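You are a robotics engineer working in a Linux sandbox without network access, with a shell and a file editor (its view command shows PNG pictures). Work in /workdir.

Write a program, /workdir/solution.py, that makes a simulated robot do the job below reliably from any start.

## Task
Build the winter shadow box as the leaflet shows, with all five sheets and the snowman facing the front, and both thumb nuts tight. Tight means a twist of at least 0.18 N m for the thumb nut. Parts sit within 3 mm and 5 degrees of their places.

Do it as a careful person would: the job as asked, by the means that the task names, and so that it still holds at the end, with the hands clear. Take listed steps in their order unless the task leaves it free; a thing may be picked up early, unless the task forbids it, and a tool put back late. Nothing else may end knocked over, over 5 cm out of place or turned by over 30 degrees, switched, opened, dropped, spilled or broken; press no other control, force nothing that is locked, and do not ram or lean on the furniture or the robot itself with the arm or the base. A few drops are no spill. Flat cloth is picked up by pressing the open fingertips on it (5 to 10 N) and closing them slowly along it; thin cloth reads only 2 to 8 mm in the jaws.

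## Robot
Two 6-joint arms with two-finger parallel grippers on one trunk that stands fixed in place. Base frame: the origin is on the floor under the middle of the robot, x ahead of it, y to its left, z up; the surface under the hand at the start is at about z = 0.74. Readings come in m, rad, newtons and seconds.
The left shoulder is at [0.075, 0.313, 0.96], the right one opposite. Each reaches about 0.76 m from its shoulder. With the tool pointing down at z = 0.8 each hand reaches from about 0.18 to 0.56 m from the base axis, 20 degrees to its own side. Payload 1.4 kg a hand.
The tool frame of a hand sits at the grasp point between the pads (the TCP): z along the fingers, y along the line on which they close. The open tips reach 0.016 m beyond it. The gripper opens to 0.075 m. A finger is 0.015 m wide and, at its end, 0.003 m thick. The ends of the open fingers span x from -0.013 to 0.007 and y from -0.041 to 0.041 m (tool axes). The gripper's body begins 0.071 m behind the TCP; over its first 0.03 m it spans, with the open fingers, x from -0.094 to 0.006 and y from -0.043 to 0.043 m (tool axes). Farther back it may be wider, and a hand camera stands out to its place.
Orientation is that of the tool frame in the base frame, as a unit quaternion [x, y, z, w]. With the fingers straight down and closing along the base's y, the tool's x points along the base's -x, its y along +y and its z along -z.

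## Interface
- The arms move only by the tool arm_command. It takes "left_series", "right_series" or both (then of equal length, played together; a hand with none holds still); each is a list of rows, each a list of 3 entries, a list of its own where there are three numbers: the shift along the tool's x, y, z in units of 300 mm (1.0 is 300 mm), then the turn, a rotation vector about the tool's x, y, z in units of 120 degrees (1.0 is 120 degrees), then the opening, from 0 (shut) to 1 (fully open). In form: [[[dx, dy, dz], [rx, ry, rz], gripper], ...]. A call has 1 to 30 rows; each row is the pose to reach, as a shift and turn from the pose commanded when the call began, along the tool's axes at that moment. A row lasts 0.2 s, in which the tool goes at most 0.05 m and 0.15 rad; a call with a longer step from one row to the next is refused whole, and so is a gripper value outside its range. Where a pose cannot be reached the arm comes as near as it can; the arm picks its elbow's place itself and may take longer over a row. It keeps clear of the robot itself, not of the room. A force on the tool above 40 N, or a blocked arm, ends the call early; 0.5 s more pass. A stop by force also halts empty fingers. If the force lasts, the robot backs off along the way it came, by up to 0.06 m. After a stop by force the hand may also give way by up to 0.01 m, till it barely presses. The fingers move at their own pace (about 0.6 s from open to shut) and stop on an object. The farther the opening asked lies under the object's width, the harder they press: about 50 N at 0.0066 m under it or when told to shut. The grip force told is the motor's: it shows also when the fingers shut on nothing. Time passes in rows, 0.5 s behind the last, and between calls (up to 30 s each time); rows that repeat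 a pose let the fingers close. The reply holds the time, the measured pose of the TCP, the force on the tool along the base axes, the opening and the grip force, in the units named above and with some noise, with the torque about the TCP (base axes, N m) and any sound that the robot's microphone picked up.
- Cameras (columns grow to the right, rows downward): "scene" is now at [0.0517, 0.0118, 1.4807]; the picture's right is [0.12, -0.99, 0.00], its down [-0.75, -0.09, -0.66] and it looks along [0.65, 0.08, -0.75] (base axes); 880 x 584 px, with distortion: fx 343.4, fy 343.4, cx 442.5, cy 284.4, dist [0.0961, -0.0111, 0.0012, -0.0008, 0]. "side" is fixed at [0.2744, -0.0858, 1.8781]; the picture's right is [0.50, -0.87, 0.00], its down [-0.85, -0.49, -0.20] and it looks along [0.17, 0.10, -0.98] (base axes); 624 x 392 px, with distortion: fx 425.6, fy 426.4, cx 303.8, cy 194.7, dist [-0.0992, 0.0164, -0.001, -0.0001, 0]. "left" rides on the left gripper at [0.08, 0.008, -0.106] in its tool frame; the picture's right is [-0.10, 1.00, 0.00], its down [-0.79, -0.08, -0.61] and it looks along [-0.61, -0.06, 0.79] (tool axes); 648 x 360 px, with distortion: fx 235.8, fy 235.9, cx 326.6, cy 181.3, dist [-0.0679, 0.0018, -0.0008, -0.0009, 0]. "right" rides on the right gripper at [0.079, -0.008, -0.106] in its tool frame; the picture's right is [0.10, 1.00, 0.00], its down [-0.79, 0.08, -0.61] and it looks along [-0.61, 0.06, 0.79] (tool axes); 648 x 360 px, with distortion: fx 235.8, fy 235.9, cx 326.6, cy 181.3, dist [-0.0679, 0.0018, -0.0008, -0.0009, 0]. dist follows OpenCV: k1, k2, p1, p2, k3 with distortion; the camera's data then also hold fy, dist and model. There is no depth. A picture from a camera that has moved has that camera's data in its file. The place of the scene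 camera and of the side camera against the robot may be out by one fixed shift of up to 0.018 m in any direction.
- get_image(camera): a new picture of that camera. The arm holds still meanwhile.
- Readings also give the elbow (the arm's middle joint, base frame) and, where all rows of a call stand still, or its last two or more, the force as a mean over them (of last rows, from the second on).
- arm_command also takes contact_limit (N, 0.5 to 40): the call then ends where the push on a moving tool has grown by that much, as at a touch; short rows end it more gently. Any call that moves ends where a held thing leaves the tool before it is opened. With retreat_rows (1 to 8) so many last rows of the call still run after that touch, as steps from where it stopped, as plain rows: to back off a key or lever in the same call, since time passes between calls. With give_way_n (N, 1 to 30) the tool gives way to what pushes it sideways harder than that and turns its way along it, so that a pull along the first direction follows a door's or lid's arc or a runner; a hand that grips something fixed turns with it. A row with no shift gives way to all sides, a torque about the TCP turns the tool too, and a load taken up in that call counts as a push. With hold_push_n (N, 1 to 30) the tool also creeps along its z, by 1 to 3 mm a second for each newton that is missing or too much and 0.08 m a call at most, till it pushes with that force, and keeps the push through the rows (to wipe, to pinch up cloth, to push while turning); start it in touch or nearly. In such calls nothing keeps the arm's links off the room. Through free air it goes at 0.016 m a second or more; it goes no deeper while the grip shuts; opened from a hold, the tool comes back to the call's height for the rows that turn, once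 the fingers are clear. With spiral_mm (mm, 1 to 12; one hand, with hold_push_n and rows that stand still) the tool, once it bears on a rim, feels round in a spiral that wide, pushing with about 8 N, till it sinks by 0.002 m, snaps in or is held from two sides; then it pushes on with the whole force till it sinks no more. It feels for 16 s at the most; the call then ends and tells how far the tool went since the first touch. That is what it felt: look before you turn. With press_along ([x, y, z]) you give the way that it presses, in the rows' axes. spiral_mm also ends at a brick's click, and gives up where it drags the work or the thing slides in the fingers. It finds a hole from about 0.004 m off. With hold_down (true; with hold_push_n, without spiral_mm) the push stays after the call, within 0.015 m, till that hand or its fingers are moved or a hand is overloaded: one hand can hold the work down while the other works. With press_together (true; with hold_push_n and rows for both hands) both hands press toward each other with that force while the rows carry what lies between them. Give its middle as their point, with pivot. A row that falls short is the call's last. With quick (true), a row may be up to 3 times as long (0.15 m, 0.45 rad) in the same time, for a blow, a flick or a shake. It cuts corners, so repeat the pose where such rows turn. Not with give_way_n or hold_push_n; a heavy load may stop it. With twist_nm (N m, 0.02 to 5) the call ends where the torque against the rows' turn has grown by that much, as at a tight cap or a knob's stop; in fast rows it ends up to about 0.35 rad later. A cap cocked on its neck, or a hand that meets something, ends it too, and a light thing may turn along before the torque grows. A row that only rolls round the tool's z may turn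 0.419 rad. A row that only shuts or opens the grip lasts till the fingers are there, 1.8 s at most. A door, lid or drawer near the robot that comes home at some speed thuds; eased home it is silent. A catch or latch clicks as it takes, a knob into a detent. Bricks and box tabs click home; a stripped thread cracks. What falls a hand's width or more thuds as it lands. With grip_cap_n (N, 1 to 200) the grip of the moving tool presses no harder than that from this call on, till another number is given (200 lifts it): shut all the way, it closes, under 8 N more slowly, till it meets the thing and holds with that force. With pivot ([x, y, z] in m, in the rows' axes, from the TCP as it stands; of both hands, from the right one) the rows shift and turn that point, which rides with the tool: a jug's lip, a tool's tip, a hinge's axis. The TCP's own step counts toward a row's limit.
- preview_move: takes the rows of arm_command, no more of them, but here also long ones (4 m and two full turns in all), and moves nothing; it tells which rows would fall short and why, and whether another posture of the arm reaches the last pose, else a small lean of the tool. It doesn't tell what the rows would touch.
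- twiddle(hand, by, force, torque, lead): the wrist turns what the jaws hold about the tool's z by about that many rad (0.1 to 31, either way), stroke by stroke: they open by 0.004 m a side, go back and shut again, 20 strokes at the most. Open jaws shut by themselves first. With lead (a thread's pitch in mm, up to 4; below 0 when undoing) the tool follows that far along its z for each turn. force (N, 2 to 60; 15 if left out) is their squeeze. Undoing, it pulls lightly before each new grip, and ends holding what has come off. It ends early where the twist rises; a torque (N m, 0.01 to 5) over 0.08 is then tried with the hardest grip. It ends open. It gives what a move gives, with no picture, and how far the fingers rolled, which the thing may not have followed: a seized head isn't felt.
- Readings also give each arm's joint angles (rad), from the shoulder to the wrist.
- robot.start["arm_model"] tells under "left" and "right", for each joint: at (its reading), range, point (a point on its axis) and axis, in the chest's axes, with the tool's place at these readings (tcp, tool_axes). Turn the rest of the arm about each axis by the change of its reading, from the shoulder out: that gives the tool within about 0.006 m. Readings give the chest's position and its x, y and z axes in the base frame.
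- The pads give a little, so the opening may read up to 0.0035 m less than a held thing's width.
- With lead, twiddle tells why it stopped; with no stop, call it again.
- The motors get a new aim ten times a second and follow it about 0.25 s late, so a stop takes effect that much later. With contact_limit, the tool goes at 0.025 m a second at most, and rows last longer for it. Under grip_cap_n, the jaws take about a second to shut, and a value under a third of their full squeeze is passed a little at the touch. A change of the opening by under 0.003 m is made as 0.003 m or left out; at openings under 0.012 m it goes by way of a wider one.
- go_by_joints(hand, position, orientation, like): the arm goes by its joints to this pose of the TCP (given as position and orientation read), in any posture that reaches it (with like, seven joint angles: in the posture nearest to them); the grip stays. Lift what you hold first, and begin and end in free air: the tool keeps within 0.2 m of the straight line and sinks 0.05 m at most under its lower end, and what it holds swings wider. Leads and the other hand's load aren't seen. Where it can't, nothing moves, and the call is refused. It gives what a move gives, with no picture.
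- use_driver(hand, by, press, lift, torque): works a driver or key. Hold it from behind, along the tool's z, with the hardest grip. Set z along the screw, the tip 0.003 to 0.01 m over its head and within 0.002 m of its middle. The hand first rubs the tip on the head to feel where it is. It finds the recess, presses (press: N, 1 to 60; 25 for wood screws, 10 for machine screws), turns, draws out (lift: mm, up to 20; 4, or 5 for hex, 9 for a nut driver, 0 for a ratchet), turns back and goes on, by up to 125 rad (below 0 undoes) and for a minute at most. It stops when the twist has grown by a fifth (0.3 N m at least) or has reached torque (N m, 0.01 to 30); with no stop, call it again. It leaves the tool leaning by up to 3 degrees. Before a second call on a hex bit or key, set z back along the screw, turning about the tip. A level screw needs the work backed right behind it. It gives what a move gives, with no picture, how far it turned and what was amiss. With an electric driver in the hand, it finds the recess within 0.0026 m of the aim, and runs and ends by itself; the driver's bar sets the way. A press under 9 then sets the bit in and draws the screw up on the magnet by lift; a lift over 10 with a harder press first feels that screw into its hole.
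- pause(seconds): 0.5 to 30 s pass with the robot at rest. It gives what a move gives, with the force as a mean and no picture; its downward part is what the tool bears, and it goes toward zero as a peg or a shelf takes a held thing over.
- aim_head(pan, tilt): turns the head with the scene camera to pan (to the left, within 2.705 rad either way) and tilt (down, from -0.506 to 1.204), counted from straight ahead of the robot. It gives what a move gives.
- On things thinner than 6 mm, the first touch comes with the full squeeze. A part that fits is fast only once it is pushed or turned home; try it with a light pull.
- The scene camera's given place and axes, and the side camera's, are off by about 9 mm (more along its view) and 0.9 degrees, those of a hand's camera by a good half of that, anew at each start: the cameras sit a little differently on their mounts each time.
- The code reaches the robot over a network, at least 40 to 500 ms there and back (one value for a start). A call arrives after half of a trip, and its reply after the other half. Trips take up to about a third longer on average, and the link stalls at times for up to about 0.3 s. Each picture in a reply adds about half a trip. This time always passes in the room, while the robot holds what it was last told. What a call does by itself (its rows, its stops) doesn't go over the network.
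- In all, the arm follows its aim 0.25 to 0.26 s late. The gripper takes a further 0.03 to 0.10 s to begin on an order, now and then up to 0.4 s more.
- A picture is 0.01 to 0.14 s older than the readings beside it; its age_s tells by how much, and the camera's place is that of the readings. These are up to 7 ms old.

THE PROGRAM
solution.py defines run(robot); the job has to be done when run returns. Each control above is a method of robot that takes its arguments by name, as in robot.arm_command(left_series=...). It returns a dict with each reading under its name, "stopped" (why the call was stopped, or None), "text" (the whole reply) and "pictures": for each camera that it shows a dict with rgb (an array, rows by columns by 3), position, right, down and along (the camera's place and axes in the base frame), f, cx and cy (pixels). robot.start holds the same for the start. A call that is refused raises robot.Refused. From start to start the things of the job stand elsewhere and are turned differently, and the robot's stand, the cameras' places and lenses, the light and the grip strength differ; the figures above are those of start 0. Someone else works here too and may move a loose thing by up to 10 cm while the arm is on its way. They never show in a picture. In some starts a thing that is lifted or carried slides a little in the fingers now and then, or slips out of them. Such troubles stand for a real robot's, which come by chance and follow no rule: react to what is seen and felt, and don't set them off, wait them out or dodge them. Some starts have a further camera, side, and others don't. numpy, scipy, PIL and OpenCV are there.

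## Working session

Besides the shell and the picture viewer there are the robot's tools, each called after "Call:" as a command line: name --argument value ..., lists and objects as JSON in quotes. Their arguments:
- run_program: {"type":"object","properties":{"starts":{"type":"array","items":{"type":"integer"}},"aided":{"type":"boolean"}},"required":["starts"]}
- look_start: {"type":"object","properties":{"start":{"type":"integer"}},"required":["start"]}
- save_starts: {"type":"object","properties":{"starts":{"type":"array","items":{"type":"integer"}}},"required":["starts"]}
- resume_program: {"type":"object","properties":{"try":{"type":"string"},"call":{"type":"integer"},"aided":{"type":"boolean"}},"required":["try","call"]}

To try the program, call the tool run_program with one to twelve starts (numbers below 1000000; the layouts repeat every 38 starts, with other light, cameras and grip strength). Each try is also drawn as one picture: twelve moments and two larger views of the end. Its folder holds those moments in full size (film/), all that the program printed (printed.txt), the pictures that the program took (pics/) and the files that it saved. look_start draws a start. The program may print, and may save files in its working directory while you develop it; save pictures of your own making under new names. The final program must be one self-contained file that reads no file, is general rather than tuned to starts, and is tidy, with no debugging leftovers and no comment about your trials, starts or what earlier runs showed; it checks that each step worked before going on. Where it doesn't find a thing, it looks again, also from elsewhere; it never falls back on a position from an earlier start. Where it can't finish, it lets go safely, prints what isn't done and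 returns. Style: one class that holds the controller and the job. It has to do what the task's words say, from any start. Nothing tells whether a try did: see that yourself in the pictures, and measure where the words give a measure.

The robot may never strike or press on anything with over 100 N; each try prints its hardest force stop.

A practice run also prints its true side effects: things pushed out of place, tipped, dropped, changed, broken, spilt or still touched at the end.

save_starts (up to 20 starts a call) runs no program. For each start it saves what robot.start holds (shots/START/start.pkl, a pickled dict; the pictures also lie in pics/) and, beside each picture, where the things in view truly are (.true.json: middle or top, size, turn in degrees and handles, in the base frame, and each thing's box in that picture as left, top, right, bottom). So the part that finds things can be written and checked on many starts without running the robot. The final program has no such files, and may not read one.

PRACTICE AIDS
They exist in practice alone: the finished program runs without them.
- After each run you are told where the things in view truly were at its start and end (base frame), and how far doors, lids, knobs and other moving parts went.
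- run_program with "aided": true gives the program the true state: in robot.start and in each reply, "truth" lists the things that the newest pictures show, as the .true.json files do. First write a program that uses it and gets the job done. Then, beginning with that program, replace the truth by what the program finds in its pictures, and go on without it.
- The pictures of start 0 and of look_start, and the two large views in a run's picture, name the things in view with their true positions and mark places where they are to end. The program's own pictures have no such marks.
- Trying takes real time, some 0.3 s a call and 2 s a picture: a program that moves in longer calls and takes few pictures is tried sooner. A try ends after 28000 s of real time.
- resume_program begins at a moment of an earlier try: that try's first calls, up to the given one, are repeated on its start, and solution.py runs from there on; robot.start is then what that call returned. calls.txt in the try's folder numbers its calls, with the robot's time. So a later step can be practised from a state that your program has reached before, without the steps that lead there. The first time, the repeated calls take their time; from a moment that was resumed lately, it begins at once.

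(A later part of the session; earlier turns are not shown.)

```bash
cd /workdir && python3 t67.py 052_start220 "(88,89,93,94)"; awk '/=== roof/{f=1} f' runs/052_start220/log.txt | grep -a -v -E "sight|stroke" | sed -E 's/DBG //g; s/d2 [0-9]+ //' | sed -n '1,3p;25,50p' | cut -c1-150; python3 t80.py 052_start220 "(88,89,93,94)" "first nut"
```

```text
=== roof call 350 clock 692.0 cpu 83
refit first nut 0.95 60 [ 1.1  1.9 -1.3] TRUE [ 0.7 -1.2  0.8] yaw -93 vs -8.3 tilt 0 vs 0
plan first nut 1.78 right 0.044 [ -36. -160.    9.] yaw 60 pitch 47 yaw 48 pitch 47
approach [ 0.1  1.2 -4.6]
at grasp [-2.6 -0.5 -4.   0.1  4.7  1.6]
gripped 0.0 [-2.6 -0.5 -4.   0.1  4.7  1.6]
find first nut scene []
find first nut scene [(0.88, 0.98, 1.0, False)]
refit first nut 0.95 61 [ 1.2  2.8 -0.7] TRUE [-0.1 -2.5  0.2] yaw -93 vs -0.3 tilt 0 vs 0
plan first nut 2.96 right 0.044 [ -36. -160.    9.] yaw 60 pitch 47 yaw 40 pitch 47
[402 p97] refit first nut 0.94 68 [0.8 2.1 0. ] TRUE [-0.5 -4.2 -0.5] yaw -93 vs -0.3 tilt 0 vs 0
approach [-2.5 -0.9  0.6]
[404 p98] refit first nut 0.8 70 [-0.4  0.4  0.5] TRUE [-0.2 -4.7 -1. ] yaw -93 vs -0.3 tilt 0 vs 0
approach [-1.   1.7 -3.4]
approach [ 0.9  1.9 -2.7]
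approach [ 1.5  2.7 -1.3]
approach [-1.3 -1.  -2.9]
at grasp [-3.  -0.6 -0.9  0.7 -7.8  7.4]
gripped 0.0237 [ -7.2  -1.1   8.5   6.  -29.6  -6.4]
[413 p99] held first nut resting 0.79 42 [-0.7 -0.2  0.  -5.2 31.9  2.4] TRUE [-0.1 -5.3  0.3] yaw -94 vs -0.3 tilt 1 vs 2
held first nut  0.87 39 [ -0.    0.4   0.6   2.  -16.3  -3.9] TRUE [ 0.2 -2.6 -0.6] yaw -114 vs -20.4 tilt 2 vs 1
hover [ 0.8  1.9  3.  -6.3  5.1 -2.5]
lowered [  1.9   3.1   1.3  17.6 -13.9   1.9]
refit first nut 0.93 61 [ 4.6  2.5 -1.1] TRUE [-0.6 -3.5  0.6] yaw -117 vs -20.0 tilt 0 vs 0
plan first nut 0.63 left 0.044 [ 20.   78.3 131. ] yaw -60 pitch 15 yaw -20 pitch 15
[429 p102] refit first nut 0.92 60 [ 0.7 -1.3 -0.2] TRUE [-0.6 -1.7 -0.3] yaw -117 vs -20.0 tilt 0 vs 0
approach [ 3.  -0.  -0.8]
[431 p103] refit first nut 0.95 60 [0.8 0.1 0.2] TRUE [-1.3 -1.9 -0.7] yaw -117 vs -20.0 tilt 0 vs 0
approach [ 0.8  1.8 -1.8]
88 right [([0.345, -0.028, 0.755], 0), ([0.329, -0.155, 0.755], 0), ([0.382, 0.088, 0.815], 0)] TRUE [ 0.7 -3.  -0.5] yaw -93 vs -8.3 tilt 0 vs 0
89 scene [([0.345, -0.028, 0.755], 0), ([0.329, -0.154, 0.755], 0), ([0.383, 0.089, 0.815], 0)] TRUE [-0.4 -4.6 -0.5] yaw -93 vs -8.3 tilt 0 vs 0
93 right [([0.345, -0.028, 0.755], 0), ([0.329, -0.154, 0.755], 0), ([0.383, 0.089, 0.815], 0)] TRUE [-0.1 -4.7 -0.5] yaw -93 vs -0.3 tilt 0 vs 0
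94 scene [([0.345, -0.028, 0.755], 0), ([0.329, -0.154, 0.755], 0), ([0.383, 0.089, 0.815], 0)] TRUE [-0.9 -6.  -0.5] yaw -93 vs -0.3 tilt 0 vs 0
```

View /workdir/v/a.png

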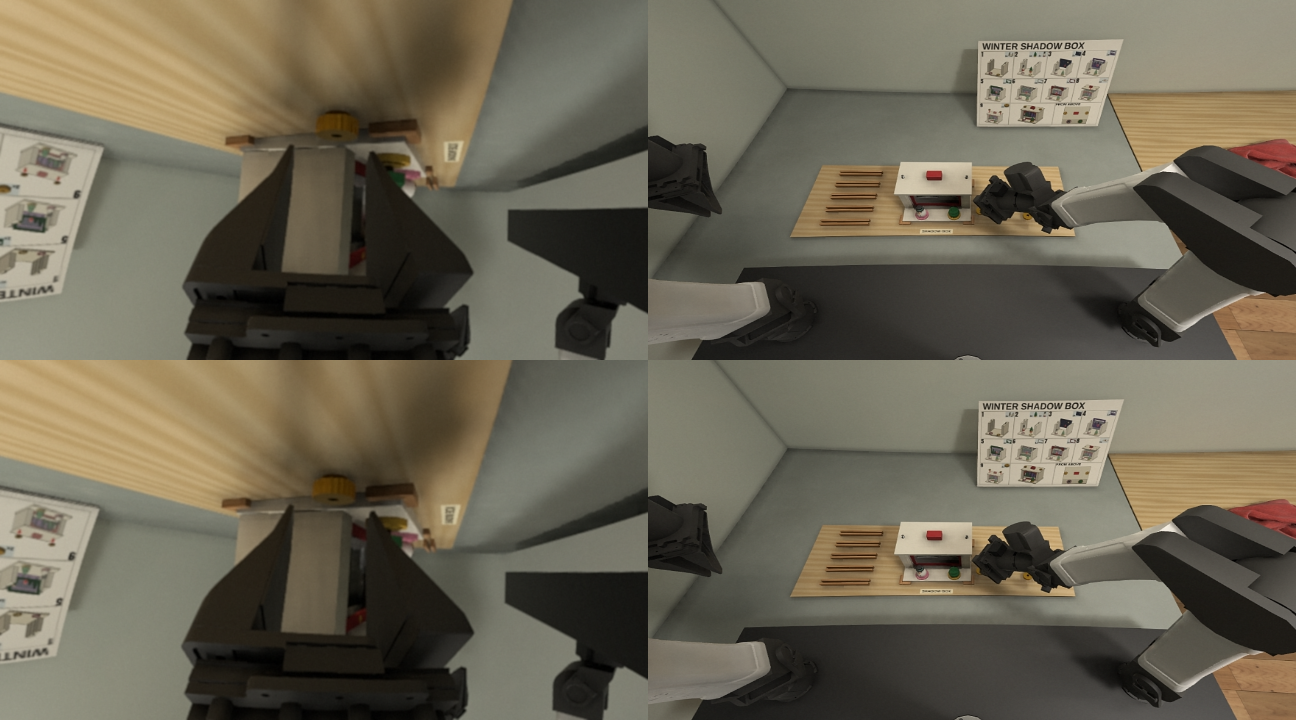

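```bash
cd /workdir && cat > t81.py <<'EOF'
from lib import *
import io,contextlib
ims=[]
for k in (9,10,13,17,18,21):
    b,v=from_pic('052_start220',k)
    with contextlib.redirect_stdout(io.StringIO()): ok=b.sight_box(v,True)
    # top-down rectification at z=17mm
    xs=np.arange(100,-105,-.5); ys=np.arange(115,-115,-.5)
    P=np.stack(np.broadcast_arrays(xs[:,None],ys[None],17.0),-1).reshape(-1,3)*MM
    u=project(v,apply(b.box,P)).astype(np.float32).reshape(len(xs),len(ys),2)
    im=cv2.remap(v.rgb,u,None,cv2.INTER_CUBIC)
    for x in range(-100,101,20):
        for y in range(-100,101,20): cv2.circle(im,(int((115-y)*2),int((100-x)*2)),1,(0,0,255),-1)
    cv2.putText(im,f'{k} {v.camera} {ok}',(5,15),0,.5,(255,0,0),1); ims.append(im)
save('a',np.vstack([np.hstack(ims[:3]),np.hstack(ims[3:])]))
EOF
python3 t81.py
```

```text
(no output)
```

View /workdir/v/a.png

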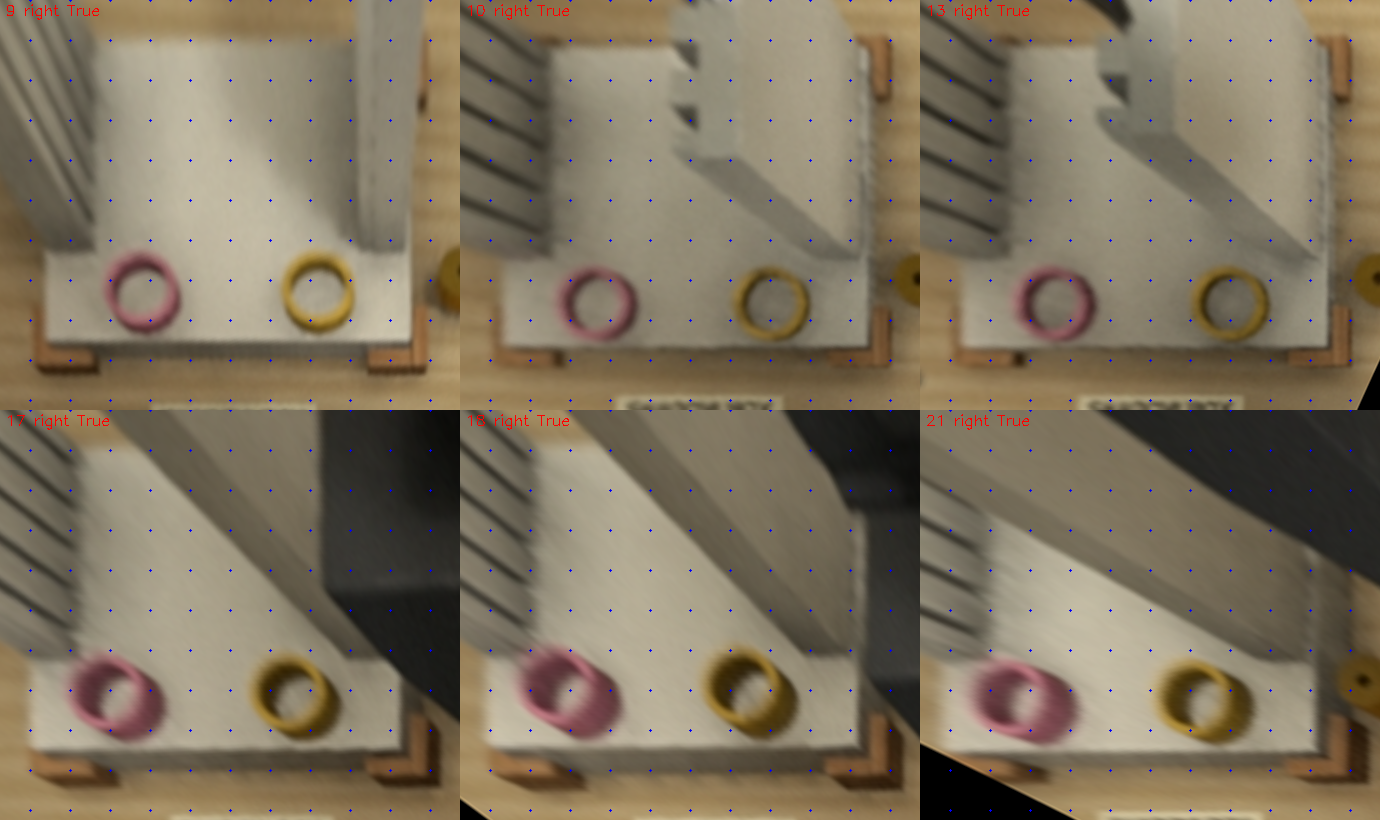

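```bash
cd /workdir && cat > t82.py <<'EOF'
from lib import *
import io,contextlib,glob,re
def thirds(view,maps,name,T):
    bar=apply(T,line((-2,-60,94),(-2,60,94),24)[:,:3]); return lookup(view,maps[SHEET_COLOURS[name]],project(view,bar)).reshape(3,-1).mean(1)
A=[];B=[]
for d in sorted(glob.glob('runs/052_start*'))+sorted(glob.glob('runs/046_start*')):
    run=d[5:]; c={}
    b,v=from_pic(run,0,c); t=open(d+'/log.txt').read()
    pics=c[run]
    # head pictures: all sheets whose noted pose is a rail or a seat
    ks=[k for k,p in enumerate(pics) if p[0]=='scene']
    for k in ks[1:8]:
        b,v=from_pic(run,k,c)
        with contextlib.redirect_stdout(io.StringIO()): ok=b.sight_box(v)
        if not ok or 'roof' in b.done: continue
        maps=colour_maps(v)
        for n in SLOTS:
            if b.things[n].hand is None and in_sight(v,apply(b.where(n),line((-2,-60,94),(-2,60,94),24)[:,:3])).all():
                (B if n in b.done else A).append((n,thirds(v,maps,n,b.where(n)).min(),thirds(v,maps,n,b.where(n)).mean()))
for L in (A,B):
    for n in SLOTS:
        x=np.array([r[1:] for r in L if r[0]==n]); print(n,len(x),np.sort(x[:,0])[:5] if len(x) else '',np.sort(x[:,1])[:5] if len(x) else '')
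EOF
python3 t82.py; sed -n 40,60p src/c_vision.py
```

```text
night sky 25 [0.  0.  0.  0.  0.2] [0.  0.  0.  0.  0.3]
village 31 [0.3 0.4 0.4 0.5 0.5] [0.4 0.6 0.6 0.6 0.6]
fir wood 36 [0. 0. 0. 0. 0.] [0.1 0.1 0.1 0.1 0.1]
snowdrift 35 [0.3 0.3 0.4 0.4 0.5] [0.5 0.6 0.7 0.7 0.7]
front arch 35 [0. 0. 0. 0. 0.] [0.  0.  0.1 0.1 0.1]
night sky 52 [0. 0. 0. 0. 0.] [0. 0. 0. 0. 0.]
village 47 [0. 0. 0. 0. 0.] [0. 0. 0. 0. 0.]
fir wood 37 [0. 0. 0. 0. 0.] [0. 0. 0. 0. 0.]
snowdrift 18 [0. 0. 0. 0. 0.] [0. 0. 0. 0. 0.]
front arch 1 [0.] [0.]
    way = rays(view, pixels)
    return view.pose[:3, 3] + way * (z - view.pose[2, 3]) / np.minimum(way[..., 2:], -1e-3)


def lookup(view, image, pixels):
    """Nearest-pixel values of a map; zero outside the picture."""
    index = np.rint(pixels).astype(int)
    inside = ((index >= 0) & (index < view.size)).all(-1)
    index = np.clip(index, 0, view.size - 1)
    return image[index[..., 1], index[..., 0]] * inside


def in_sight(view, points, solids=()):
    """Which points lie in the picture, hidden neither by the robot nor by one of the solids."""
    seen = apply(inv(view.pose), points)
    pixels = to_pixels(view, seen)
    good = (seen[:, 2] > 0.02) & (np.abs(seen[:, :2]) < 1.8 * seen[:, 2:]).all(1)
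    good &= ((pixels > 3) & (pixels < view.size - 4)).all(1) & (lookup(view, view.covered, pixels) == 0)
    for frame, low, high in solids:
        back = inv(frame)
        start = apply(back, points)
```

```bash
cd /workdir && cat > /tmp/p3.py <<'EOF'
from ed import sub
s=open('src/g_find.py').read()
a=s.index('    def find_sheet(self, name)'); b=s.index('    def find_in(')
s=s[:a]+'''    def sheet_shows(self, name, yaw):
        """Looks from close by whether a sheet stands where it is noted, or shifted along that line."""
        T, view = self.where(name), self.close_view(name, yaw)
        maps = colour_maps(view)
        fits = [self.fit_resting([view], PARTS[name], T @ pose((0, y * MM, 0)), self.solids(name))
                for y in (0, -15, 15, -30, 30, -45, 45)]
        best = max(fits, key=lambda fit: fit.match * (0.3 + bar_colours(view, maps, name, fit.pose).min()))
        print("DBG shows", name, round(best.match, 2), best.count, bar_colours(view, maps, name, best.pose) * 100, self.dbg_error(name, best.pose))
        self.put(name, best.pose)
        return best.match > 0.6 and bar_colours(view, maps, name, best.pose).min() > 0.25

    def find_sheet(self, name):
        """Looks for a sheet in its slot and in the free rails."""
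        last, others = self.things[name].pose, [self.things[other].pose for other in SLOTS.keys() - {name}]
        for T in sorted(RAILS + SEATS[name], key=lambda T: np.linalg.norm((T - last)[:2, 3])):
            if not any((np.abs(other - T)[:2, 3] < [0.012, 0.07]).all() for other in others):
                self.put(name, self.box @ T)
                if all(self.sheet_shows(name, yaw * DEG) for yaw in (-20, -55)):
                    return
        self.put(name, self.box @ last)
        raise Trouble(f"the {name} sheet stands neither in the rails nor in its slot")

'''+s[b:]
open('src/g_find.py','w').write(s)
sub('g_find.py','[[bar_colour(view, maps, name, T) for T','[[bar_colours(view, maps, name, T).mean() for T')
sub('d_colour.py','''def bar_colour(view, maps, name, T):
    """How much a sheet's colour shows where its top bar would be."""
    bar = apply(T, line((-2, -55, 94), (-2, 55, 94), 20)[:, :3])
    return lookup(view, maps[SHEET_COLOURS[name]], project(view, bar)).mean()
''','''def bar_colours(view, maps, name, T):
    """How much a sheet's colour shows on each third of where its top bar would be."""
    bar = apply(T, line((-2, -55, 94), (-2, 55, 94), 21)[:, :3])
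    return lookup(view, maps[SHEET_COLOURS[name]], project(view, bar)).reshape(3, -1).mean(1)
''')
sub('b_model.py','''    """Outline and solids of the board with its rails."""''','''    """Outline and solids of the board, with its rails and the blocks at the frame's corners."""''')
sub('b_model.py','''    solids = [solid(BOARD_LOW, BOARD_HIGH, scale=1)]
''','''    solids = [solid(BOARD_LOW, BOARD_HIGH, scale=1)]
    solids += [solid((x * 52, y * 68, 9), (x * 82.5, y * 98.5, 17)) for x in (1, -1) for y in (1, -1)]
''')
sub('i_handle.py','''            ways, pitches = [(yaw, part.width, 0.0) for yaw in circle_yaws], {0: 0.0, 15: 0.1, 28: 0.2, 40: 0.4, 47: 0.9}
''','''            ways = [(yaw, part.width, 0.0) for yaw in circle_yaws]
            pitches = {0: 0.0, 15: 0.1, 28: 0.2, -15: 0.3, -28: 0.3, 40: 0.5, 47: 1.2}
''')
sub('i_handle.py','0.003 * (part is NUT and pitch > 0)','0.003 * (part is NUT and pitch != 0)')
sub('i_handle.py','''            if pitch > (30 if part is NUT and goal[2, 3] > self.table + WALL_TOP else 50) * DEG or lean > 24 * DEG:
                continue
''','''            least, most = (-5, 30) if part is NUT and goal[2, 3] > self.table + WALL_TOP else (-62, 50)
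            if not least * DEG < pitch < most * DEG:
                continue
''')
sub('g_find.py','''        return pose(sight * drop / sight[2]) @ T if abs(drop) < 0.0045 else T''','''        return pose(sight * drop / sight[2]) @ T if abs(drop) < 0.0045 and unit(sight)[2] < -0.3 else T''')
EOF
PYTHONPATH=. python3 /tmp/p3.py; grep -a -h "DBG plan .* nut" runs/052_start*/log.txt | awk '{print $NF, $(NF-4)}' | sort | uniq -c; grep -a "===" runs/052_start220/log.txt runs/052_start215/log.txt | cut -c1-70 | grep -E "roof|fir wood"; cat > b2.py <<'EOF'
def body(b):
    name='first nut'
    b.examine(name)
    plan = b.bring(name, SEATS[name], 0.028)
EOF
python3 mk.py b2.py 052_start220 350
```

```text
      5 0 0
     16 15 15
      1 28 28
      3 47 47
runs/052_start220/log.txt:=== fir wood call 272 clock 555.0 cpu 76
runs/052_start220/log.txt:=== roof call 350 clock 692.0 cpu 83
runs/052_start215/log.txt:=== fir wood call 324 clock 608.6 cpu 76
runs/052_start215/log.txt:=== roof call 391 clock 724.0 cpu 80
```

Call:
resume_program --try "052_start220" --call 350 --aided true

```text
start 220: the program ran to its end; ended at 797 s after 37 calls; force stops 0; side effects: scene nut is still touched; picture: runs/053_start220/film.png
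truly, at the start (base frame, m): night sky sheet middle [0.482, 0.323, 0.799], turned -90.0 degrees; village sheet middle [0.617, 0.323, 0.799], turned -90.0 degrees; fir wood sheet middle [0.437, 0.323, 0.799], turned -90.0 degrees; snowdrift sheet middle [0.572, 0.323, 0.799], turned -90.0 degrees; front arch sheet middle [0.527, 0.323, 0.799], turned -90.0 degrees; shadow box roof middle [0.585, -0.14, 0.764], turned -90.0 degrees; wooden snowman figure middle [0.334, -0.172, 0.752], turned -83.0 degrees; wooden fir figure middle [0.479, -0.1, 0.779], turned 173.0 degrees; thumb nut middle [0.472, -0.028, 0.755], turned -4.0 degrees; thumb nut middle [0.455, -0.154, 0.755], turned 58.0 degrees
truly, at the end (base frame, m): night sky sheet middle [0.442, 0.089, 0.811], turned -90.0 degrees; village sheet middle [0.423, 0.089, 0.811], turned -90.0 degrees; fir wood sheet middle [0.403, 0.089, 0.811], turned -90.0 degrees; snowdrift sheet middle [0.382, 0.09, 0.811], turned -90.0 degrees; front arch sheet middle [0.362, 0.088, 0.811], turned -90.0 degrees; shadow box roof middle [0.363, 0.096, 0.883], turned -113.0 degrees; wooden snowman figure middle [0.329, 0.128, 0.79], turned -90.0 degrees; wooden fir figure middle [0.329, 0.043, 0.791], turned -110.0 degrees; thumb nut middle [0.348, -0.071, 0.781], turned 65.0 degrees; thumb nut middle [0.329, -0.154, 0.755], turned 59.0 degrees; shadow box frame middle [0.382, 0.089, 0.815], turned -90.0 degrees; shadow box board middle [0.397, 0.088, 0.751], turned -90.0 degrees
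=== end call 387 clock 796.8 cpu 38
```

```bash
cd /workdir && cat runs/053_start220/log.txt | grep -a -v -E "sight" | sed -E 's/DBG //g; s/d2 [0-9]+ //' | cut -c1-150 | head -40
```

```text
refit first nut 0.95 60 [ 1.2  1.5 -0.9] TRUE [ 0.7 -0.8  0.4] yaw -93 vs -8.3 tilt 0 vs 0
plan first nut 1.15 right 0.044 [ -36. -160.    9.] yaw -60 pitch -15 yaw 8 pitch -15
[357 p1] refit first nut 0.86 58 [-0.8  1.7  1.8] TRUE [ 1.9 -2.1 -2.3] yaw -93 vs -8.3 tilt 0 vs 0
approach [-1.5 -0.4 -0.4]
[359 p2] refit first nut 0.83 59 [-0.5 -0.3  0.6] TRUE [ 2.2 -1.6 -1.1] yaw -93 vs -8.3 tilt 0 vs 0
approach [-0.5 -0.7 -0.5]
at grasp [ 0.5  0.8 -0.4 -3.9 -0.7  0.7]
gripped 0.0243 [ 0.4  0.9  0.  -4.  -0.6  1.6]
[362 p3] held first nut resting 0.88 33 [  0.8  -0.    0.   -1.4 -34.4   0. ] TRUE [ 0.4 -1.5  0.4] yaw -94 vs -8.2 tilt 0 vs 2
held first nut  0.97 33 [ 0.   0.2 -0.1 -1.4 -3.1  0.1] TRUE [ 1.3 -0.1 -0.1] yaw -25 vs 60.1 tilt 1 vs 1
hover [ 1.2 -1.8  9.  -7.2 -5.9  2. ]
lowered [ 0.7 -1.3  0.2 -4.8 -4.2  0.8]
refit first nut 0.95 61 [ 3.4  0.4 -1.2] TRUE [-0.4 -1.3  0.7] yaw -25 vs 60.0 tilt 0 vs 0
plan first nut 0.63 left 0.044 [ 20.   78.3 131. ] yaw -60 pitch 15 yaw -20 pitch 15
[379 p6] refit first nut 0.95 60 [-0.7 -1.5  0. ] TRUE [ 0.9  0.6 -0.5] yaw -25 vs 60.0 tilt 0 vs 0
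approach [ 2.3 -2.9  1.1]
[381 p7] refit first nut 0.93 60 [ 0.2 -0.6 -0. ] TRUE [ 0.7  1.3 -0.5] yaw -25 vs 60.0 tilt 0 vs 0
approach [ 0.8 -2.3 -0.9]
approach [-1.4  1.4 -1.6]
at grasp [-2.3  0.5 -1.1 -3.5 -2.6 -0.1]
gripped 0.0243 [-2.6  0.7 -0.9 -5.7 -3.7  0.2]
[386 p8] held first nut resting 0.94 36 [ 0.7 -0.1  0.  -0.6 -0.9  0.3] TRUE [ 0.3  1.6 -0.2] yaw -25 vs 59.9 tilt 0 vs 0

=== end call 387 clock 796.8 cpu 38
```

```bash
cd /workdir && cat > t83.py <<'EOF'
import pickle,sys,re
run=sys.argv[1]; V=pickle.load(open(f'runs/{run}/rec.pkl','rb'))[0]
calls=dict((int(k),c) for c,k in re.findall(r'\[(\d+) p(\d+)\]',open(f'runs/{run}/log.txt').read()))
for k in eval(sys.argv[3]):
    if k<len(V): print(k,calls.get(k),V[k][0],[(t['centre'],round(t['yaw']),t['tilt']) for t in V[k][3] if sys.argv[2] in t['name']])
EOF
python3 t83.py 053_start220 roof "range(9)"; python3 t83.py 052_start220 roof "range(83,89)"; grep -a sight runs/053_start220/log.txt | cut -c1-100; sed -n '349,351p' runs/052_start220/calls.txt; python3 t67.py 053_start220 "(0,1,2,4)"
```

```text
0 353 right [([0.402, 0.089, 0.877], -90, 0)]
1 357 right [([0.402, 0.089, 0.877], -90, 0)]
2 359 right [([0.402, 0.089, 0.877], -90, 0)]
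3 362 right [([0.402, 0.089, 0.877], -90, 0)]
4 366 right [([0.402, 0.089, 0.877], -90, 0)]
5 374 right [([0.37, 0.095, 0.877], -114, 0)]
6 379 left [([0.37, 0.095, 0.877], -114, 0)]
7 381 left [([0.37, 0.095, 0.878], -114, 1)]
8 386 left [([0.361, 0.096, 0.884], -112, 27)]
83 335 right [([0.459, -0.139, 0.764], -89, 0)]
84 340 right [([0.399, 0.088, 0.914], -90, 1)]
85 350 right [([0.402, 0.089, 0.877], -90, 0)]
86 353 right [([0.402, 0.089, 0.877], -90, 0)]
87 356 right [([0.402, 0.089, 0.877], -90, 0)]
88 358 right [([0.402, 0.089, 0.877], -90, 0)]
[353 p0] DBG sight right 0.0 0.89 79 [ -1.3   0.9   4.   19.5 -14.7   6.8]
[366 p4] DBG sight right 0.0 0.73 210 [-1.5  1.1  1.  -1.3  3.3  5.4]
[374 p5] DBG sight right 0.0 0.91 74 [ 0.5  1.1 -0.7  0.4 -1.3  0.7]
349 692.0 s arm_command
350 692.1 s get_image
351 693.1 s arm_command
```

View /workdir/v/a.png

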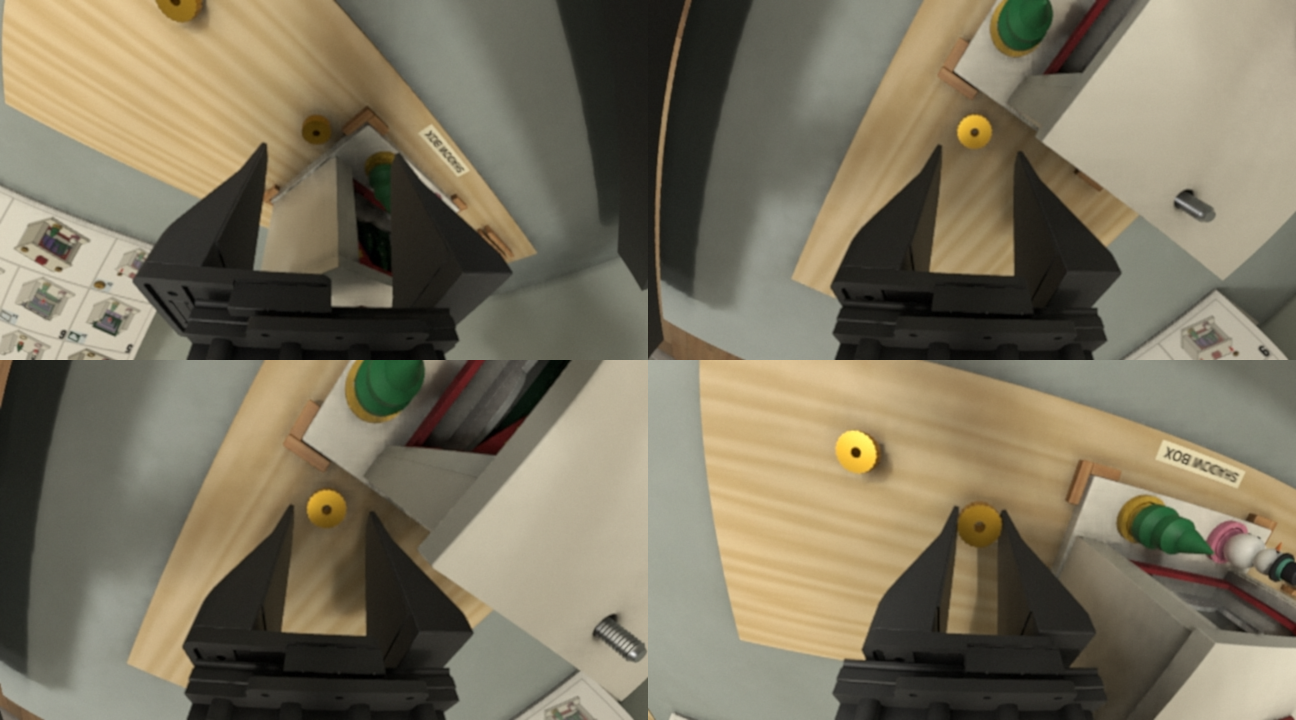

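```bash
cd /workdir && grep -n "def hand_blocks" -A42 src/a_head.py; cat > t84.py <<'EOF'
from lib import *
import io,contextlib
V,L=pickle.load(open('runs/053_start220/rec.pkl','rb'))
b,v=from_pic('053_start220',4)
roof=moved_solids(b.where('roof'),ROOF.solids)
for i,(h,sent,q,f,t) in enumerate(L):
    b.arms[h].q=q; T=b.tool(h)
    print(i,h,apply(inv(b.box),apply(T,PINCH))*1000,dbg_angles(T),f,[round(b.clearance(h,b.joints(h),o,roof)*1000) for o in (.025,.044,.075)])
EOF
python3 t84.py | sed -n '9,22p'; sed -n '14,26p' runs/053_start220/calls.txt | tr '\n' ';'
```

```text
181:def hand_blocks(hand, opening):
182-    """The hand as blocks of eight corners each, in the tool frame."""
183-    def block(near, far):
184-        return np.array([(x, y, z) for z, xs, ys in (near, far) for x in xs for y in ys], float) * MM
185-
186-    half, side = opening / MM / 2, 8 * SIDE[hand]
187-    levels = [(16, -9, 2.6), (-10, -31, 7.5), (-40, -58, 20), (-55, -94, 26), (-72, -94, 26)]
188-    blocks = []
189-    for s in (1, -1):
190-        cuts = [(z, (x, 6), (s * half, s * (half + thick))) for z, x, thick in levels]
191-        blocks += [block(a, b) for a, b in zip(cuts, cuts[1:])]
192-    for z0, z1, xs, ys in ((-60, -101, (-94, 6), (-43, 43)), (-101, -200, (-78, -11), (-33, 33)),
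193-                           (-108, -120, (-11, 75), (side - 6, side + 6)),
194-                           (-99, -133, (72, 105), (side - 13, side + 13))):
195-        blocks.append(block((z0, xs, ys), (z1, xs, ys)))
196-    return blocks
197-
198-
199-def spread(block, gap=0.012):
200-    """Points that cover the faces of a block."""
201-    cube = block.reshape(2, 2, 2, 3)
202-    counts = [math.ceil(np.linalg.norm(np.diff(cube, axis=k), axis=-1).max() / gap) + 1 for k in range(3)]
203-    blends = [np.c_[1 - t, t] for t in (np.linspace(0, 1, n) for n in counts)]
204-    points = np.einsum("ai,bj,ck,ijkx->abcx", *blends, cube)
205-    outside = np.ones(counts, bool)
206-    outside[1:-1, 1:-1, 1:-1] = False
207-    return points[outside]
208-
209-
210-@functools.lru_cache(maxsize=None)
211-def hand_points(hand, opening_mm):
212-    """Points on the hand, and the room that each should be given."""
213-    points = np.vstack([spread(block, 0.007 if block[0, 2] > 0 else 0.016)
214-                        for block in hand_blocks(hand, opening_mm * MM)])
215-    points = points[np.unique((points * 1e4).round(), axis=0, return_index=True)[1]]
216-    return points, np.clip(-0.06 * points[:, 2], 0, 0.005)
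217-
218-
219-def distance(points, room, solids):
220-    """The least gap between some points, each with its room round it, and some solids."""
221-    frames, low, high = (np.array(column) for column in zip(*solids))
222-    local = np.einsum("sni,sij->snj", points - frames[:, None, :3, 3], frames[:, :3, :3], optimize=True)
223-    out = np.maximum(low[:, None] - local, local - high[:, None])
14 29.8 s get_image;15 33.8 s arm_command;16 34.0 s get_image;17 37.9 s arm_command;18 38.0 s get_image;19 44.4 s arm_command;20 45.3 s arm_command;21 45.4 s get_image;22 50.9 s arm_command;23 51.0 s get_image;24 55.3 s arm_command;25 55.4 s get_image;26 60.9 s arm_command;Traceback (most recent call last):
  File "/workdir/t84.py", line 8, in <module>
    print(i,h,apply(inv(b.box),apply(T,PINCH))*1000,dbg_angles(T),f,[round(b.clearance(h,b.joints(h),o,roof)*1000) for o in (.025,.044,.075)])
                                       ^^^^^
NameError: name 'PINCH' is not defined. Did you mean: 'PERCH'?
```

```bash
cd /workdir && sed -i 's/^import io,contextlib/import io,contextlib\nPINCH=np.array([-1,0,9])*MM/' t84.py && python3 t84.py | sed -n '8,20p'; tail -23 runs/053_start220/calls.txt | head -14 | tr '\n' ';'; python3 t67.py 053_start220 "(5,6)"
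```

```text
365 754.1 s arm_command;366 754.3 s get_image;367 757.1 s arm_command;368 759.0 s arm_command;369 760.1 s arm_command;370 761.2 s arm_command;371 763.2 s arm_command;372 764.3 s arm_command;373 768.8 s arm_command;374 768.9 s get_image;375 776.3 s arm_command;376 777.4 s arm_command;377 784.6 s arm_command;378 785.5 s arm_command;Traceback (most recent call last):
  File "/workdir/t84.py", line 9, in <module>
    print(i,h,apply(inv(b.box),apply(T,PINCH))*1000,dbg_angles(T),f,[round(b.clearance(h,b.joints(h),o,roof)*1000) for o in (.025,.044,.075)])
                                                    ^^^^^^^^^^
NameError: name 'dbg_angles' is not defined
```

```bash
cd /workdir && sed -i 's/^import io,contextlib/import io,contextlib,lib/; s/dbg_angles/lib.dbg_angles/' t84.py && cat >> t84.py <<'EOF'
h='right'; q0=None
i=[i for i,l in enumerate(L) if l[0]=='right']
A,B=L[16][2],L[17][2]
b.things['first nut'].hand=None; b.things['first nut'].pose=pose((-.036,-.16,.009)); b.reading=dict(b.reading,right_opening=.075)
b.arms[h].q=B; goal=b.tool(h); b.arms[h].q=A
legs=b.route(h,goal,.018); print([(np.round(length(a,c),3),s) for a,c,s in legs])
for a,c,s in legs:
    for q in b.leg(h,a,c,s,np.linspace(0,1,8)):
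        T=b.tool(h,q); pts,room=hand_points(h,75); d=[distance(apply(T,p[None]),0.,roof) for p in pts]; k=np.argmin(d)
        print(apply(inv(b.box),apply(T,PINCH))*1000,lib.dbg_angles(T),round(d[k]*1000),pts[k]*1000,apply(inv(b.box)@T,pts[k])*1000)
EOF
python3 t84.py | sed -n '10,19p;27,70p'
```

```text
9 right [ -34.7 -157.8   60.7] yaw 3 pitch -16 [-4.3, -2.7, -0.1] [12, 10, -5]
10 right [ -34.1 -159.6   50.9] yaw 8 pitch -16 [-5.1, -2.9, 0.4] [5, 5, -4]
11 right [ -35.8 -159.4   30.2] yaw 8 pitch -17 [0.9, -0.6, 0.6] [9, 9, 9]
12 right [ -36.3 -159.6   21.7] yaw 8 pitch -17 [0.5, -1.6, 2.9] [13, 13, 13]
13 right [ -36.5 -159.6   21.8] yaw 8 pitch -17 [0.5, -0.2, 3.2] [13, 13, 13]
14 right [ -36.6 -159.4   21.7] yaw 8 pitch -17 [-1.9, -0.7, 1.3] [13, 13, 13]
15 right [ -28.7 -160.4   66.3] yaw 8 pitch -17 [-0.6, -0.8, -1.5] [8, 4, -8]
16 right [ -28.2 -164.2   68.5] yaw 8 pitch -17 [-0.4, -0.2, -1.3] [12, 7, -5]
17 right [ -66.9 -168.8   92.5] yaw 33 pitch 9 [0.8, 0.7, 1.9] [27, 24, 24]
18 right [-149.7 -511.7  263.7] yaw -23 pitch 0 [-0.9, 1.2, -2.7] [30, 30, 30]
26 left [ -34.6 -164.7   20.8] yaw -60 pitch 15 [0.6, 0.5, 4.3] [16, 16, 16]
27 left [ -34.7 -163.    48.4] yaw -60 pitch 15 [-1.0, 0.1, -2.4] [20, 20, 12]Traceback (most recent call last):
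  File "/workdir/t84.py", line 15, in <module>
    legs=b.route(h,goal,.018); print([(np.round(length(a,c),3),s) for a,c,s in legs])
                                                                               ^^^^
TypeError: 'NoneType' object is not iterable
```

```bash
cd /workdir && cat > /tmp/p4.py <<'EOF'
from ed import sub
sub('g_find.py','''        self.grip(hand, JAW)
        if yaw is None:''','''        if yaw is None:''')
sub('h_plan.py','''        """Brings a hand's camera as near to the wished viewpoint as is free, and takes a picture."""''',
'''        """Brings a hand's camera as near to the wished viewpoint as is free, and looks through the open fingers."""''')
sub('h_plan.py','''            if self.room_at(hand, [T], self.opening(hand), solids) > 0.02:''','''            if self.room_at(hand, [T], JAW, solids) > 0.02:''')
sub('h_plan.py','''                    self.travel(hand, T)
''','''                    self.travel(hand, T)
                    if self.arms[hand].jaw < JAW:
                        self.grip(hand, JAW)
''')
sub('e_control.py','''        if not complete:
            print("DBG stop", reply["stopped"], [l for l in reply["text"].split("\\n") if l.split(":")[0] not in reply or "short" in l])
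''','''        complete or print("DBG stop", reply["stopped"], [l for l in reply["text"].split("\\n") if l.split(":")[0] not in reply or "short" in l])
''')
EOF
PYTHONPATH=. python3 /tmp/p4.py; python3 mk.py final; python3 -m pyflakes solution.py 2>&1 | head -5; awk 'length>120{print FILENAME": "FNR": "length}' solution.py | wc -l; cat > b2.py <<'EOF'
def body(b):
    name='first nut'
    b.examine(name)
    plan = b.bring(name, SEATS[name], 0.028)
EOF
python3 mk.py b2.py 052_start220 350
```

```text
python3.13: No module named pyflakes
15
```

Call:
resume_program --try "052_start220" --call 350 --aided true

```text
start 220: the program ran to its end; ended at 790 s after 34 calls; force stops 0; side effects: scene nut is still touched; picture: runs/054_start220/film.png
truly, at the start (base frame, m): night sky sheet middle [0.482, 0.323, 0.799], turned -90.0 degrees; village sheet middle [0.617, 0.323, 0.799], turned -90.0 degrees; fir wood sheet middle [0.437, 0.323, 0.799], turned -90.0 degrees; snowdrift sheet middle [0.572, 0.323, 0.799], turned -90.0 degrees; front arch sheet middle [0.527, 0.323, 0.799], turned -90.0 degrees; shadow box roof middle [0.585, -0.14, 0.764], turned -90.0 degrees; wooden snowman figure middle [0.334, -0.172, 0.752], turned -83.0 degrees; wooden fir figure middle [0.479, -0.1, 0.779], turned 173.0 degrees; thumb nut middle [0.472, -0.028, 0.755], turned -4.0 degrees; thumb nut middle [0.455, -0.154, 0.755], turned 58.0 degrees
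truly, at the end (base frame, m): night sky sheet middle [0.442, 0.088, 0.811], turned -90.0 degrees; village sheet middle [0.423, 0.088, 0.811], turned -90.0 degrees; fir wood sheet middle [0.403, 0.088, 0.811], turned -90.0 degrees; snowdrift sheet middle [0.382, 0.089, 0.811], turned -90.0 degrees; front arch sheet middle [0.362, 0.088, 0.811], turned -90.0 degrees; shadow box roof middle [0.402, 0.089, 0.877], turned -90.0 degrees; wooden snowman figure middle [0.329, 0.128, 0.79], turned -90.0 degrees; wooden fir figure middle [0.329, 0.043, 0.791], turned -110.0 degrees; thumb nut middle [0.347, -0.07, 0.779], turned 64.0 degrees; thumb nut middle [0.329, -0.155, 0.755], turned 59.0 degrees; shadow box frame middle [0.382, 0.088, 0.815], turned -90.0 degrees; shadow box board middle [0.397, 0.088, 0.751], turned -90.0 degrees
=== end call 384 clock 790.1 cpu 34
```

```bash
cd /workdir && cat > b2.py <<'EOF'
def body(b):
    for name in SLOTS:
        try: b.find_sheet(name); print('RES',name,b.sits(name))
        except Trouble as t: print('RES',t)
EOF
grep -a "===" runs/052_start223/log.txt | cut -c1-60 | grep -E "fir wood|snowdrift"; python3 mk.py b2.py 052_start223 $(grep -a "=== fir wood" runs/052_start223/log.txt | awk '{print $5}')
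```

```text
=== fir wood call 244 clock 582.2 cpu 72
=== snowdrift call 267 clock 629.4 cpu 74
```

Call:
resume_program --try "052_start223" --call 244 --aided true

```text
start 223: the program ran to its end; ended at 675 s after 31 calls; force stops 0; side effects: none; picture: runs/055_start223/film.png
truly, at the start (base frame, m): night sky sheet middle [0.482, 0.323, 0.799], turned -90.0 degrees; village sheet middle [0.617, 0.323, 0.799], turned -90.0 degrees; fir wood sheet middle [0.437, 0.323, 0.799], turned -90.0 degrees; snowdrift sheet middle [0.572, 0.323, 0.799], turned -90.0 degrees; front arch sheet middle [0.527, 0.323, 0.799], turned -90.0 degrees; shadow box roof middle [0.57, -0.251, 0.764], turned -60.0 degrees; wooden snowman figure middle [0.382, -0.071, 0.769], turned 69.0 degrees; wooden fir figure middle [0.419, -0.18, 0.779], turned -67.0 degrees; thumb nut middle [0.472, -0.052, 0.755], turned 90.0 degrees; thumb nut middle [0.435, -0.129, 0.755], turned 67.0 degrees; shadow box frame middle [0.513, 0.088, 0.815], turned -90.0 degrees; shadow box board middle [0.527, 0.088, 0.751], turned -90.0 degrees
truly, at the end (base frame, m): night sky sheet middle [0.442, 0.088, 0.811], turned -90.0 degrees; village sheet middle [0.423, 0.088, 0.811], turned -90.0 degrees; fir wood sheet middle [0.403, 0.087, 0.811], turned -90.0 degrees; snowdrift sheet middle [0.442, 0.322, 0.799], turned -90.0 degrees; front arch sheet middle [0.397, 0.322, 0.799], turned -90.0 degrees; shadow box roof middle [0.446, -0.251, 0.764], turned -59.0 degrees; wooden snowman figure middle [0.328, 0.128, 0.79], turned -90.0 degrees; wooden fir figure middle [0.328, 0.042, 0.791], turned 22.0 degrees; thumb nut middle [0.344, -0.053, 0.755], turned 90.0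 degrees; thumb nut middle [0.308, -0.13, 0.755], turned 68.0 degrees; shadow box frame middle [0.382, 0.088, 0.815], turned -90.0 degrees; shadow box board middle [0.397, 0.088, 0.751], turned -90.0 degrees
=== end call 275 clock 674.1 cpu 13
```

```bash
cd /workdir && grep -a -E "shows|RES|Error" runs/055_start223/log.txt | sed -E 's/DBG //g; s/d2 [0-9]+ //; s/yaw.*vs.*tilt/tilt/' | cut -c1-130 | head -50
```

```text
shows night sky 0.9 30 [26.2 31.5 27.5] TRUE [-0.1  0.1  0.3] tilt 0 vs 0
shows night sky 0.93 44 [21.6 29.7 28. ] TRUE [-0.2 15.   0.5] tilt 0 vs 0
shows night sky 0.76 68 [0. 0. 0.] TRUE [ -35.8 -264.4   13.5] tilt 0 vs 5
shows night sky 0.75 73 [0. 0. 0.] TRUE [  92.6 -233.2    9.8] tilt 0 vs 5
shows night sky 0.72 69 [0. 0. 0.] TRUE [ 138.7 -203.4   14.3] tilt 0 vs 4
RES the night sky sheet stands neither in the rails nor in its slot
shows village 0.98 49 [100.  100.   90.8] TRUE [ 0.5 -0.5 -0.2] tilt 0 vs 0
shows village 0.93 61 [96.  93.7 93.1] TRUE [  0.5 -12.4  -0.8] tilt 0 vs 0
RES village False
shows fir wood 0.9 68 [100. 100. 100.] TRUE [-2.1 -0.1  2.6] tilt 0 vs 1
shows fir wood 0.93 30 [ 91.8 100.   99.8] TRUE [ 1.  -0.1  2.5] tilt 0 vs 1
RES fir wood True
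shows snowdrift 0.88 96 [99.6 86.9 93.8] TRUE [ 0.4 -1.6 -1.4] tilt 0 vs 0
shows snowdrift 0.84 89 [94.3 77.7 47.4] TRUE [-0.  -1.2 -2.3] tilt 0 vs 0
RES snowdrift False
shows front arch 0.74 105 [100.   85.7 100. ] TRUE [ 0.7 -1.5  0.5] tilt 0 vs 2
shows front arch 0.79 67 [ 85.7  85.7 100. ] TRUE [  1.  -17.3  -1.9] tilt 0 vs 1
RES front arch False
```

```bash
cd /workdir && cat > /tmp/p5.py <<'EOF'
from ed import sub
s=open('src/g_find.py').read()
a=s.index('    def sheet_shows('); b=s.index('    def find_sheet(self, name)')
s=s[:a]+'''    def sheet_shows(self, name, yaw, shifts):
        """Looks from close by whether a sheet stands where it is noted, or at one of some shifts along its foot."""
        T, view = self.where(name), self.close_view(name, yaw, 50 * DEG, 0.24)
        maps = colour_maps(view)
        fits = [self.fit_resting([view], PARTS[name], T @ pose((0, y, 0)), self.solids(name)) for y in shifts]
        best = max(fits, key=lambda fit: fit.match * (0.3 + bar_colours(view, maps, name, fit.pose).min())
                   * math.sqrt(fit.count))
        print("DBG shows", name, round(best.match, 2), best.count, bar_colours(view, maps, name, best.pose) * 100, self.dbg_error(name, best.pose))
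        self.put(name, best.pose)
        return best.match > 0.6 and bar_colours(view, maps, name, best.pose).min() > 0.12

'''+s[b:]
open('src/g_find.py','w').write(s)
sub('g_find.py','''                if all(self.sheet_shows(name, yaw * DEG) for yaw in (-20, -55)):
''','''                shifts = [0.0] if T is SEATS[name][0] else np.arange(-45, 46, 15) * MM
                if self.sheet_shows(name, -10 * DEG, shifts) and self.sheet_shows(name, -50 * DEG, [0.0]):
''')
EOF
PYTHONPATH=. python3 /tmp/p5.py; python3 mk.py b2.py 052_start223 244
```

```text
(no output)
```

Call:
resume_program --try "052_start223" --call 244 --aided true

```text
start 223: the program ran to its end; ended at 658 s after 29 calls; force stops 0; side effects: none; picture: runs/056_start223/film.png
truly, at the start (base frame, m): night sky sheet middle [0.482, 0.323, 0.799], turned -90.0 degrees; village sheet middle [0.617, 0.323, 0.799], turned -90.0 degrees; fir wood sheet middle [0.437, 0.323, 0.799], turned -90.0 degrees; snowdrift sheet middle [0.572, 0.323, 0.799], turned -90.0 degrees; front arch sheet middle [0.527, 0.323, 0.799], turned -90.0 degrees; shadow box roof middle [0.57, -0.251, 0.764], turned -60.0 degrees; wooden snowman figure middle [0.382, -0.071, 0.769], turned 69.0 degrees; wooden fir figure middle [0.419, -0.18, 0.779], turned -67.0 degrees; thumb nut middle [0.472, -0.052, 0.755], turned 90.0 degrees; thumb nut middle [0.435, -0.129, 0.755], turned 67.0 degrees; shadow box frame middle [0.513, 0.088, 0.815], turned -90.0 degrees; shadow box board middle [0.527, 0.088, 0.751], turned -90.0 degrees
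truly, at the end (base frame, m): night sky sheet middle [0.442, 0.088, 0.811], turned -90.0 degrees; village sheet middle [0.423, 0.088, 0.811], turned -90.0 degrees; fir wood sheet middle [0.403, 0.087, 0.811], turned -90.0 degrees; snowdrift sheet middle [0.442, 0.322, 0.799], turned -90.0 degrees; front arch sheet middle [0.397, 0.322, 0.799], turned -90.0 degrees; shadow box roof middle [0.446, -0.251, 0.764], turned -59.0 degrees; wooden snowman figure middle [0.328, 0.128, 0.79], turned -90.0 degrees; wooden fir figure middle [0.328, 0.042, 0.791], turned 22.0 degrees; thumb nut middle [0.344, -0.053, 0.755], turned 90.0 degrees; thumb nut middle [0.308, -0.13, 0.755], turned 68.0 degrees; shadow box frame middle [0.382, 0.088, 0.815], turned -90.0 degrees; shadow box board middle [0.397, 0.088, 0.751], turned -90.0 degrees
=== end call 273 clock 657.6 cpu 8
```

```bash
cd /workdir && grep -a -E "shows|RES|Error" runs/056_start223/log.txt | sed -E 's/DBG //g; s/d2 [0-9]+ //; s/yaw.*vs.*tilt/tilt/' | cut -c1-130 | head -50; python3 mk.py final;  awk 'length>120{print FNR": "$0}' solution.py; cat src/z_run.py; sed -n 1,40p src/a_head.py
```

```text
shows night sky 0.5 28 [38.8 34.3 24.7] TRUE [0.2 0.  0.1] tilt 0 vs 0
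shows night sky 0.61 79 [0. 0. 0.] TRUE [ -39.5 -266.9   13. ] tilt 0 vs 5
shows night sky 0.74 80 [0. 0. 0.] TRUE [  89.3 -248.4   13.5] tilt 0 vs 5
shows night sky 0.78 88 [0. 0. 0.] TRUE [ 131.6 -255.    11.1] tilt 0 vs 5
RES the night sky sheet stands neither in the rails nor in its slot
shows village 0.64 47 [ 99.7 100.   96. ] TRUE [ 1.1  0.  -0.2] tilt 0 vs 0
shows village 0.7 47 [100. 100.  96.] TRUE [ 1.5 -0.1 -0.2] tilt 0 vs 1
RES village True
shows fir wood 0.96 83 [100. 100. 100.] TRUE [ 0.3 -1.2 -0.4] tilt 0 vs 0
shows fir wood 0.95 83 [100. 100. 100.] TRUE [ 0.5 -1.2 -0.6] tilt 0 vs 0
RES fir wood True
shows snowdrift 0.84 88 [94.2 94.3 89.3] TRUE [-0.3 11.4 -0. ] tilt 0 vs 1
shows snowdrift 0.68 115 [99.3 94.8 90.7] TRUE [ 0.1 10.7 -0.5] tilt 0 vs 0
RES snowdrift False
shows front arch 0.76 135 [100.   78.4 100. ] TRUE [ 1.2 -1.4 -0.5] tilt 0 vs 1
shows front arch 0.77 144 [100.   71.4 100. ] TRUE [ 1.2 -2.6 -0.4] tilt 0 vs 1
RES front arch False
171:     """How far the joint nearest to the end of its range is from that end; a stretched elbow counts by the reach left."""
261: SHEET_COLOURS = {"night sky": "blue", "village": "purple", "fir wood": "green", "snowdrift": "white", "front arch": "red"}
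472:              "not wood": np.vstack([patch([-126, -140], range(-350, 351, 50), 0), patch([-80, -40, 0], [-372, 372], 0)]),
765:                 sent=self.read_tool(hand), sure=True, q=q, play=np.zeros(6), strain=np.zeros(6), lag=LAG.copy(), plan=None,
973:             way = np.where(slope[2] > 0.03, -1, np.where(slope[2] < -0.03, 1, np.sign(change))) * (np.abs(change) > 1e-3)
1217:         """Finds these things and all lost ones: from the head, then with the hands out of the way, then with the hands."""
1260:         drop = min(self.table + lift + np.array([0, BOARD_TOP, FLOOR_TOP, WALL_TOP, ROOF_TOP, THREAD_TOP]) - T[2, 3], key=abs)
1499:         choices = itertools.product(np.arange(-6, 7) * 20 * DEG, np.array([0, -12, 12, -24, 24]) * DEG, (0, 0.04, 0.09, 0.15))
1556:                 return stretch + 3 * max(0.0, 0.15 - reserve) + 100 * max(0.0, 0.006 - room) + 30 * (0.018 - gap), width + gap
1580:                                            width=width, opening=opening, goal=inv(self.box) @ goal, release=release, rise=rise, final=False)
1729:         """Lowers a held thing between two heights over its seat; while it stops too high, tries again a little aside."""
1737:             self.straight(plan.hand, shifted(self.tool(plan.hand), dz=above - min(below, self.height(name, plan))), 0.005)
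1868:             paths = {hand: [self.solve(hand, pose(s * way) @ starts[hand]) for s in shares] for hand, way in ways.items()}
2088:         runs = [[yaw for yaw, _ in run] for good, run in itertools.groupby(zip(STROKE_YAWS, reached), lambda pair: pair[1])
2148:         """Repeats a step until it tells that it has worked; each time the hands are emptied and lost things found first."""


def run(robot):
    ShadowBoxBuilder(robot).work()
"""Builds the winter shadow box with two soft arms, by camera and kinematics alone.

All poses are 4 x 4 matrices in the base frame. Lengths are in metres, except in tables that are scaled by MM.
"""
import functools
import itertools
import math
from types import SimpleNamespace

import cv2
import numpy as np
from scipy.spatial.transform import Rotation

MM = 1e-3
DEG = math.pi / 180


# ---------------------------------------------------------------- poses

def rotv(vector):
    return cv2.Rodrigues(np.asarray(vector, float))[0]


def logm(R):
    return Rotation.from_matrix(R).as_rotvec()


def rx(a):
    c, s = math.cos(a), math.sin(a)
    return np.array([[1, 0, 0], [0, c, -s], [0, s, c]])


def ry(a):
    c, s = math.cos(a), math.sin(a)
    return np.array([[c, 0, s], [0, 1, 0], [-s, 0, c]])


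def rz(a):
    c, s = math.cos(a), math.sin(a)
    return np.array([[c, -s, 0], [s, c, 0], [0, 0, 1]])
```

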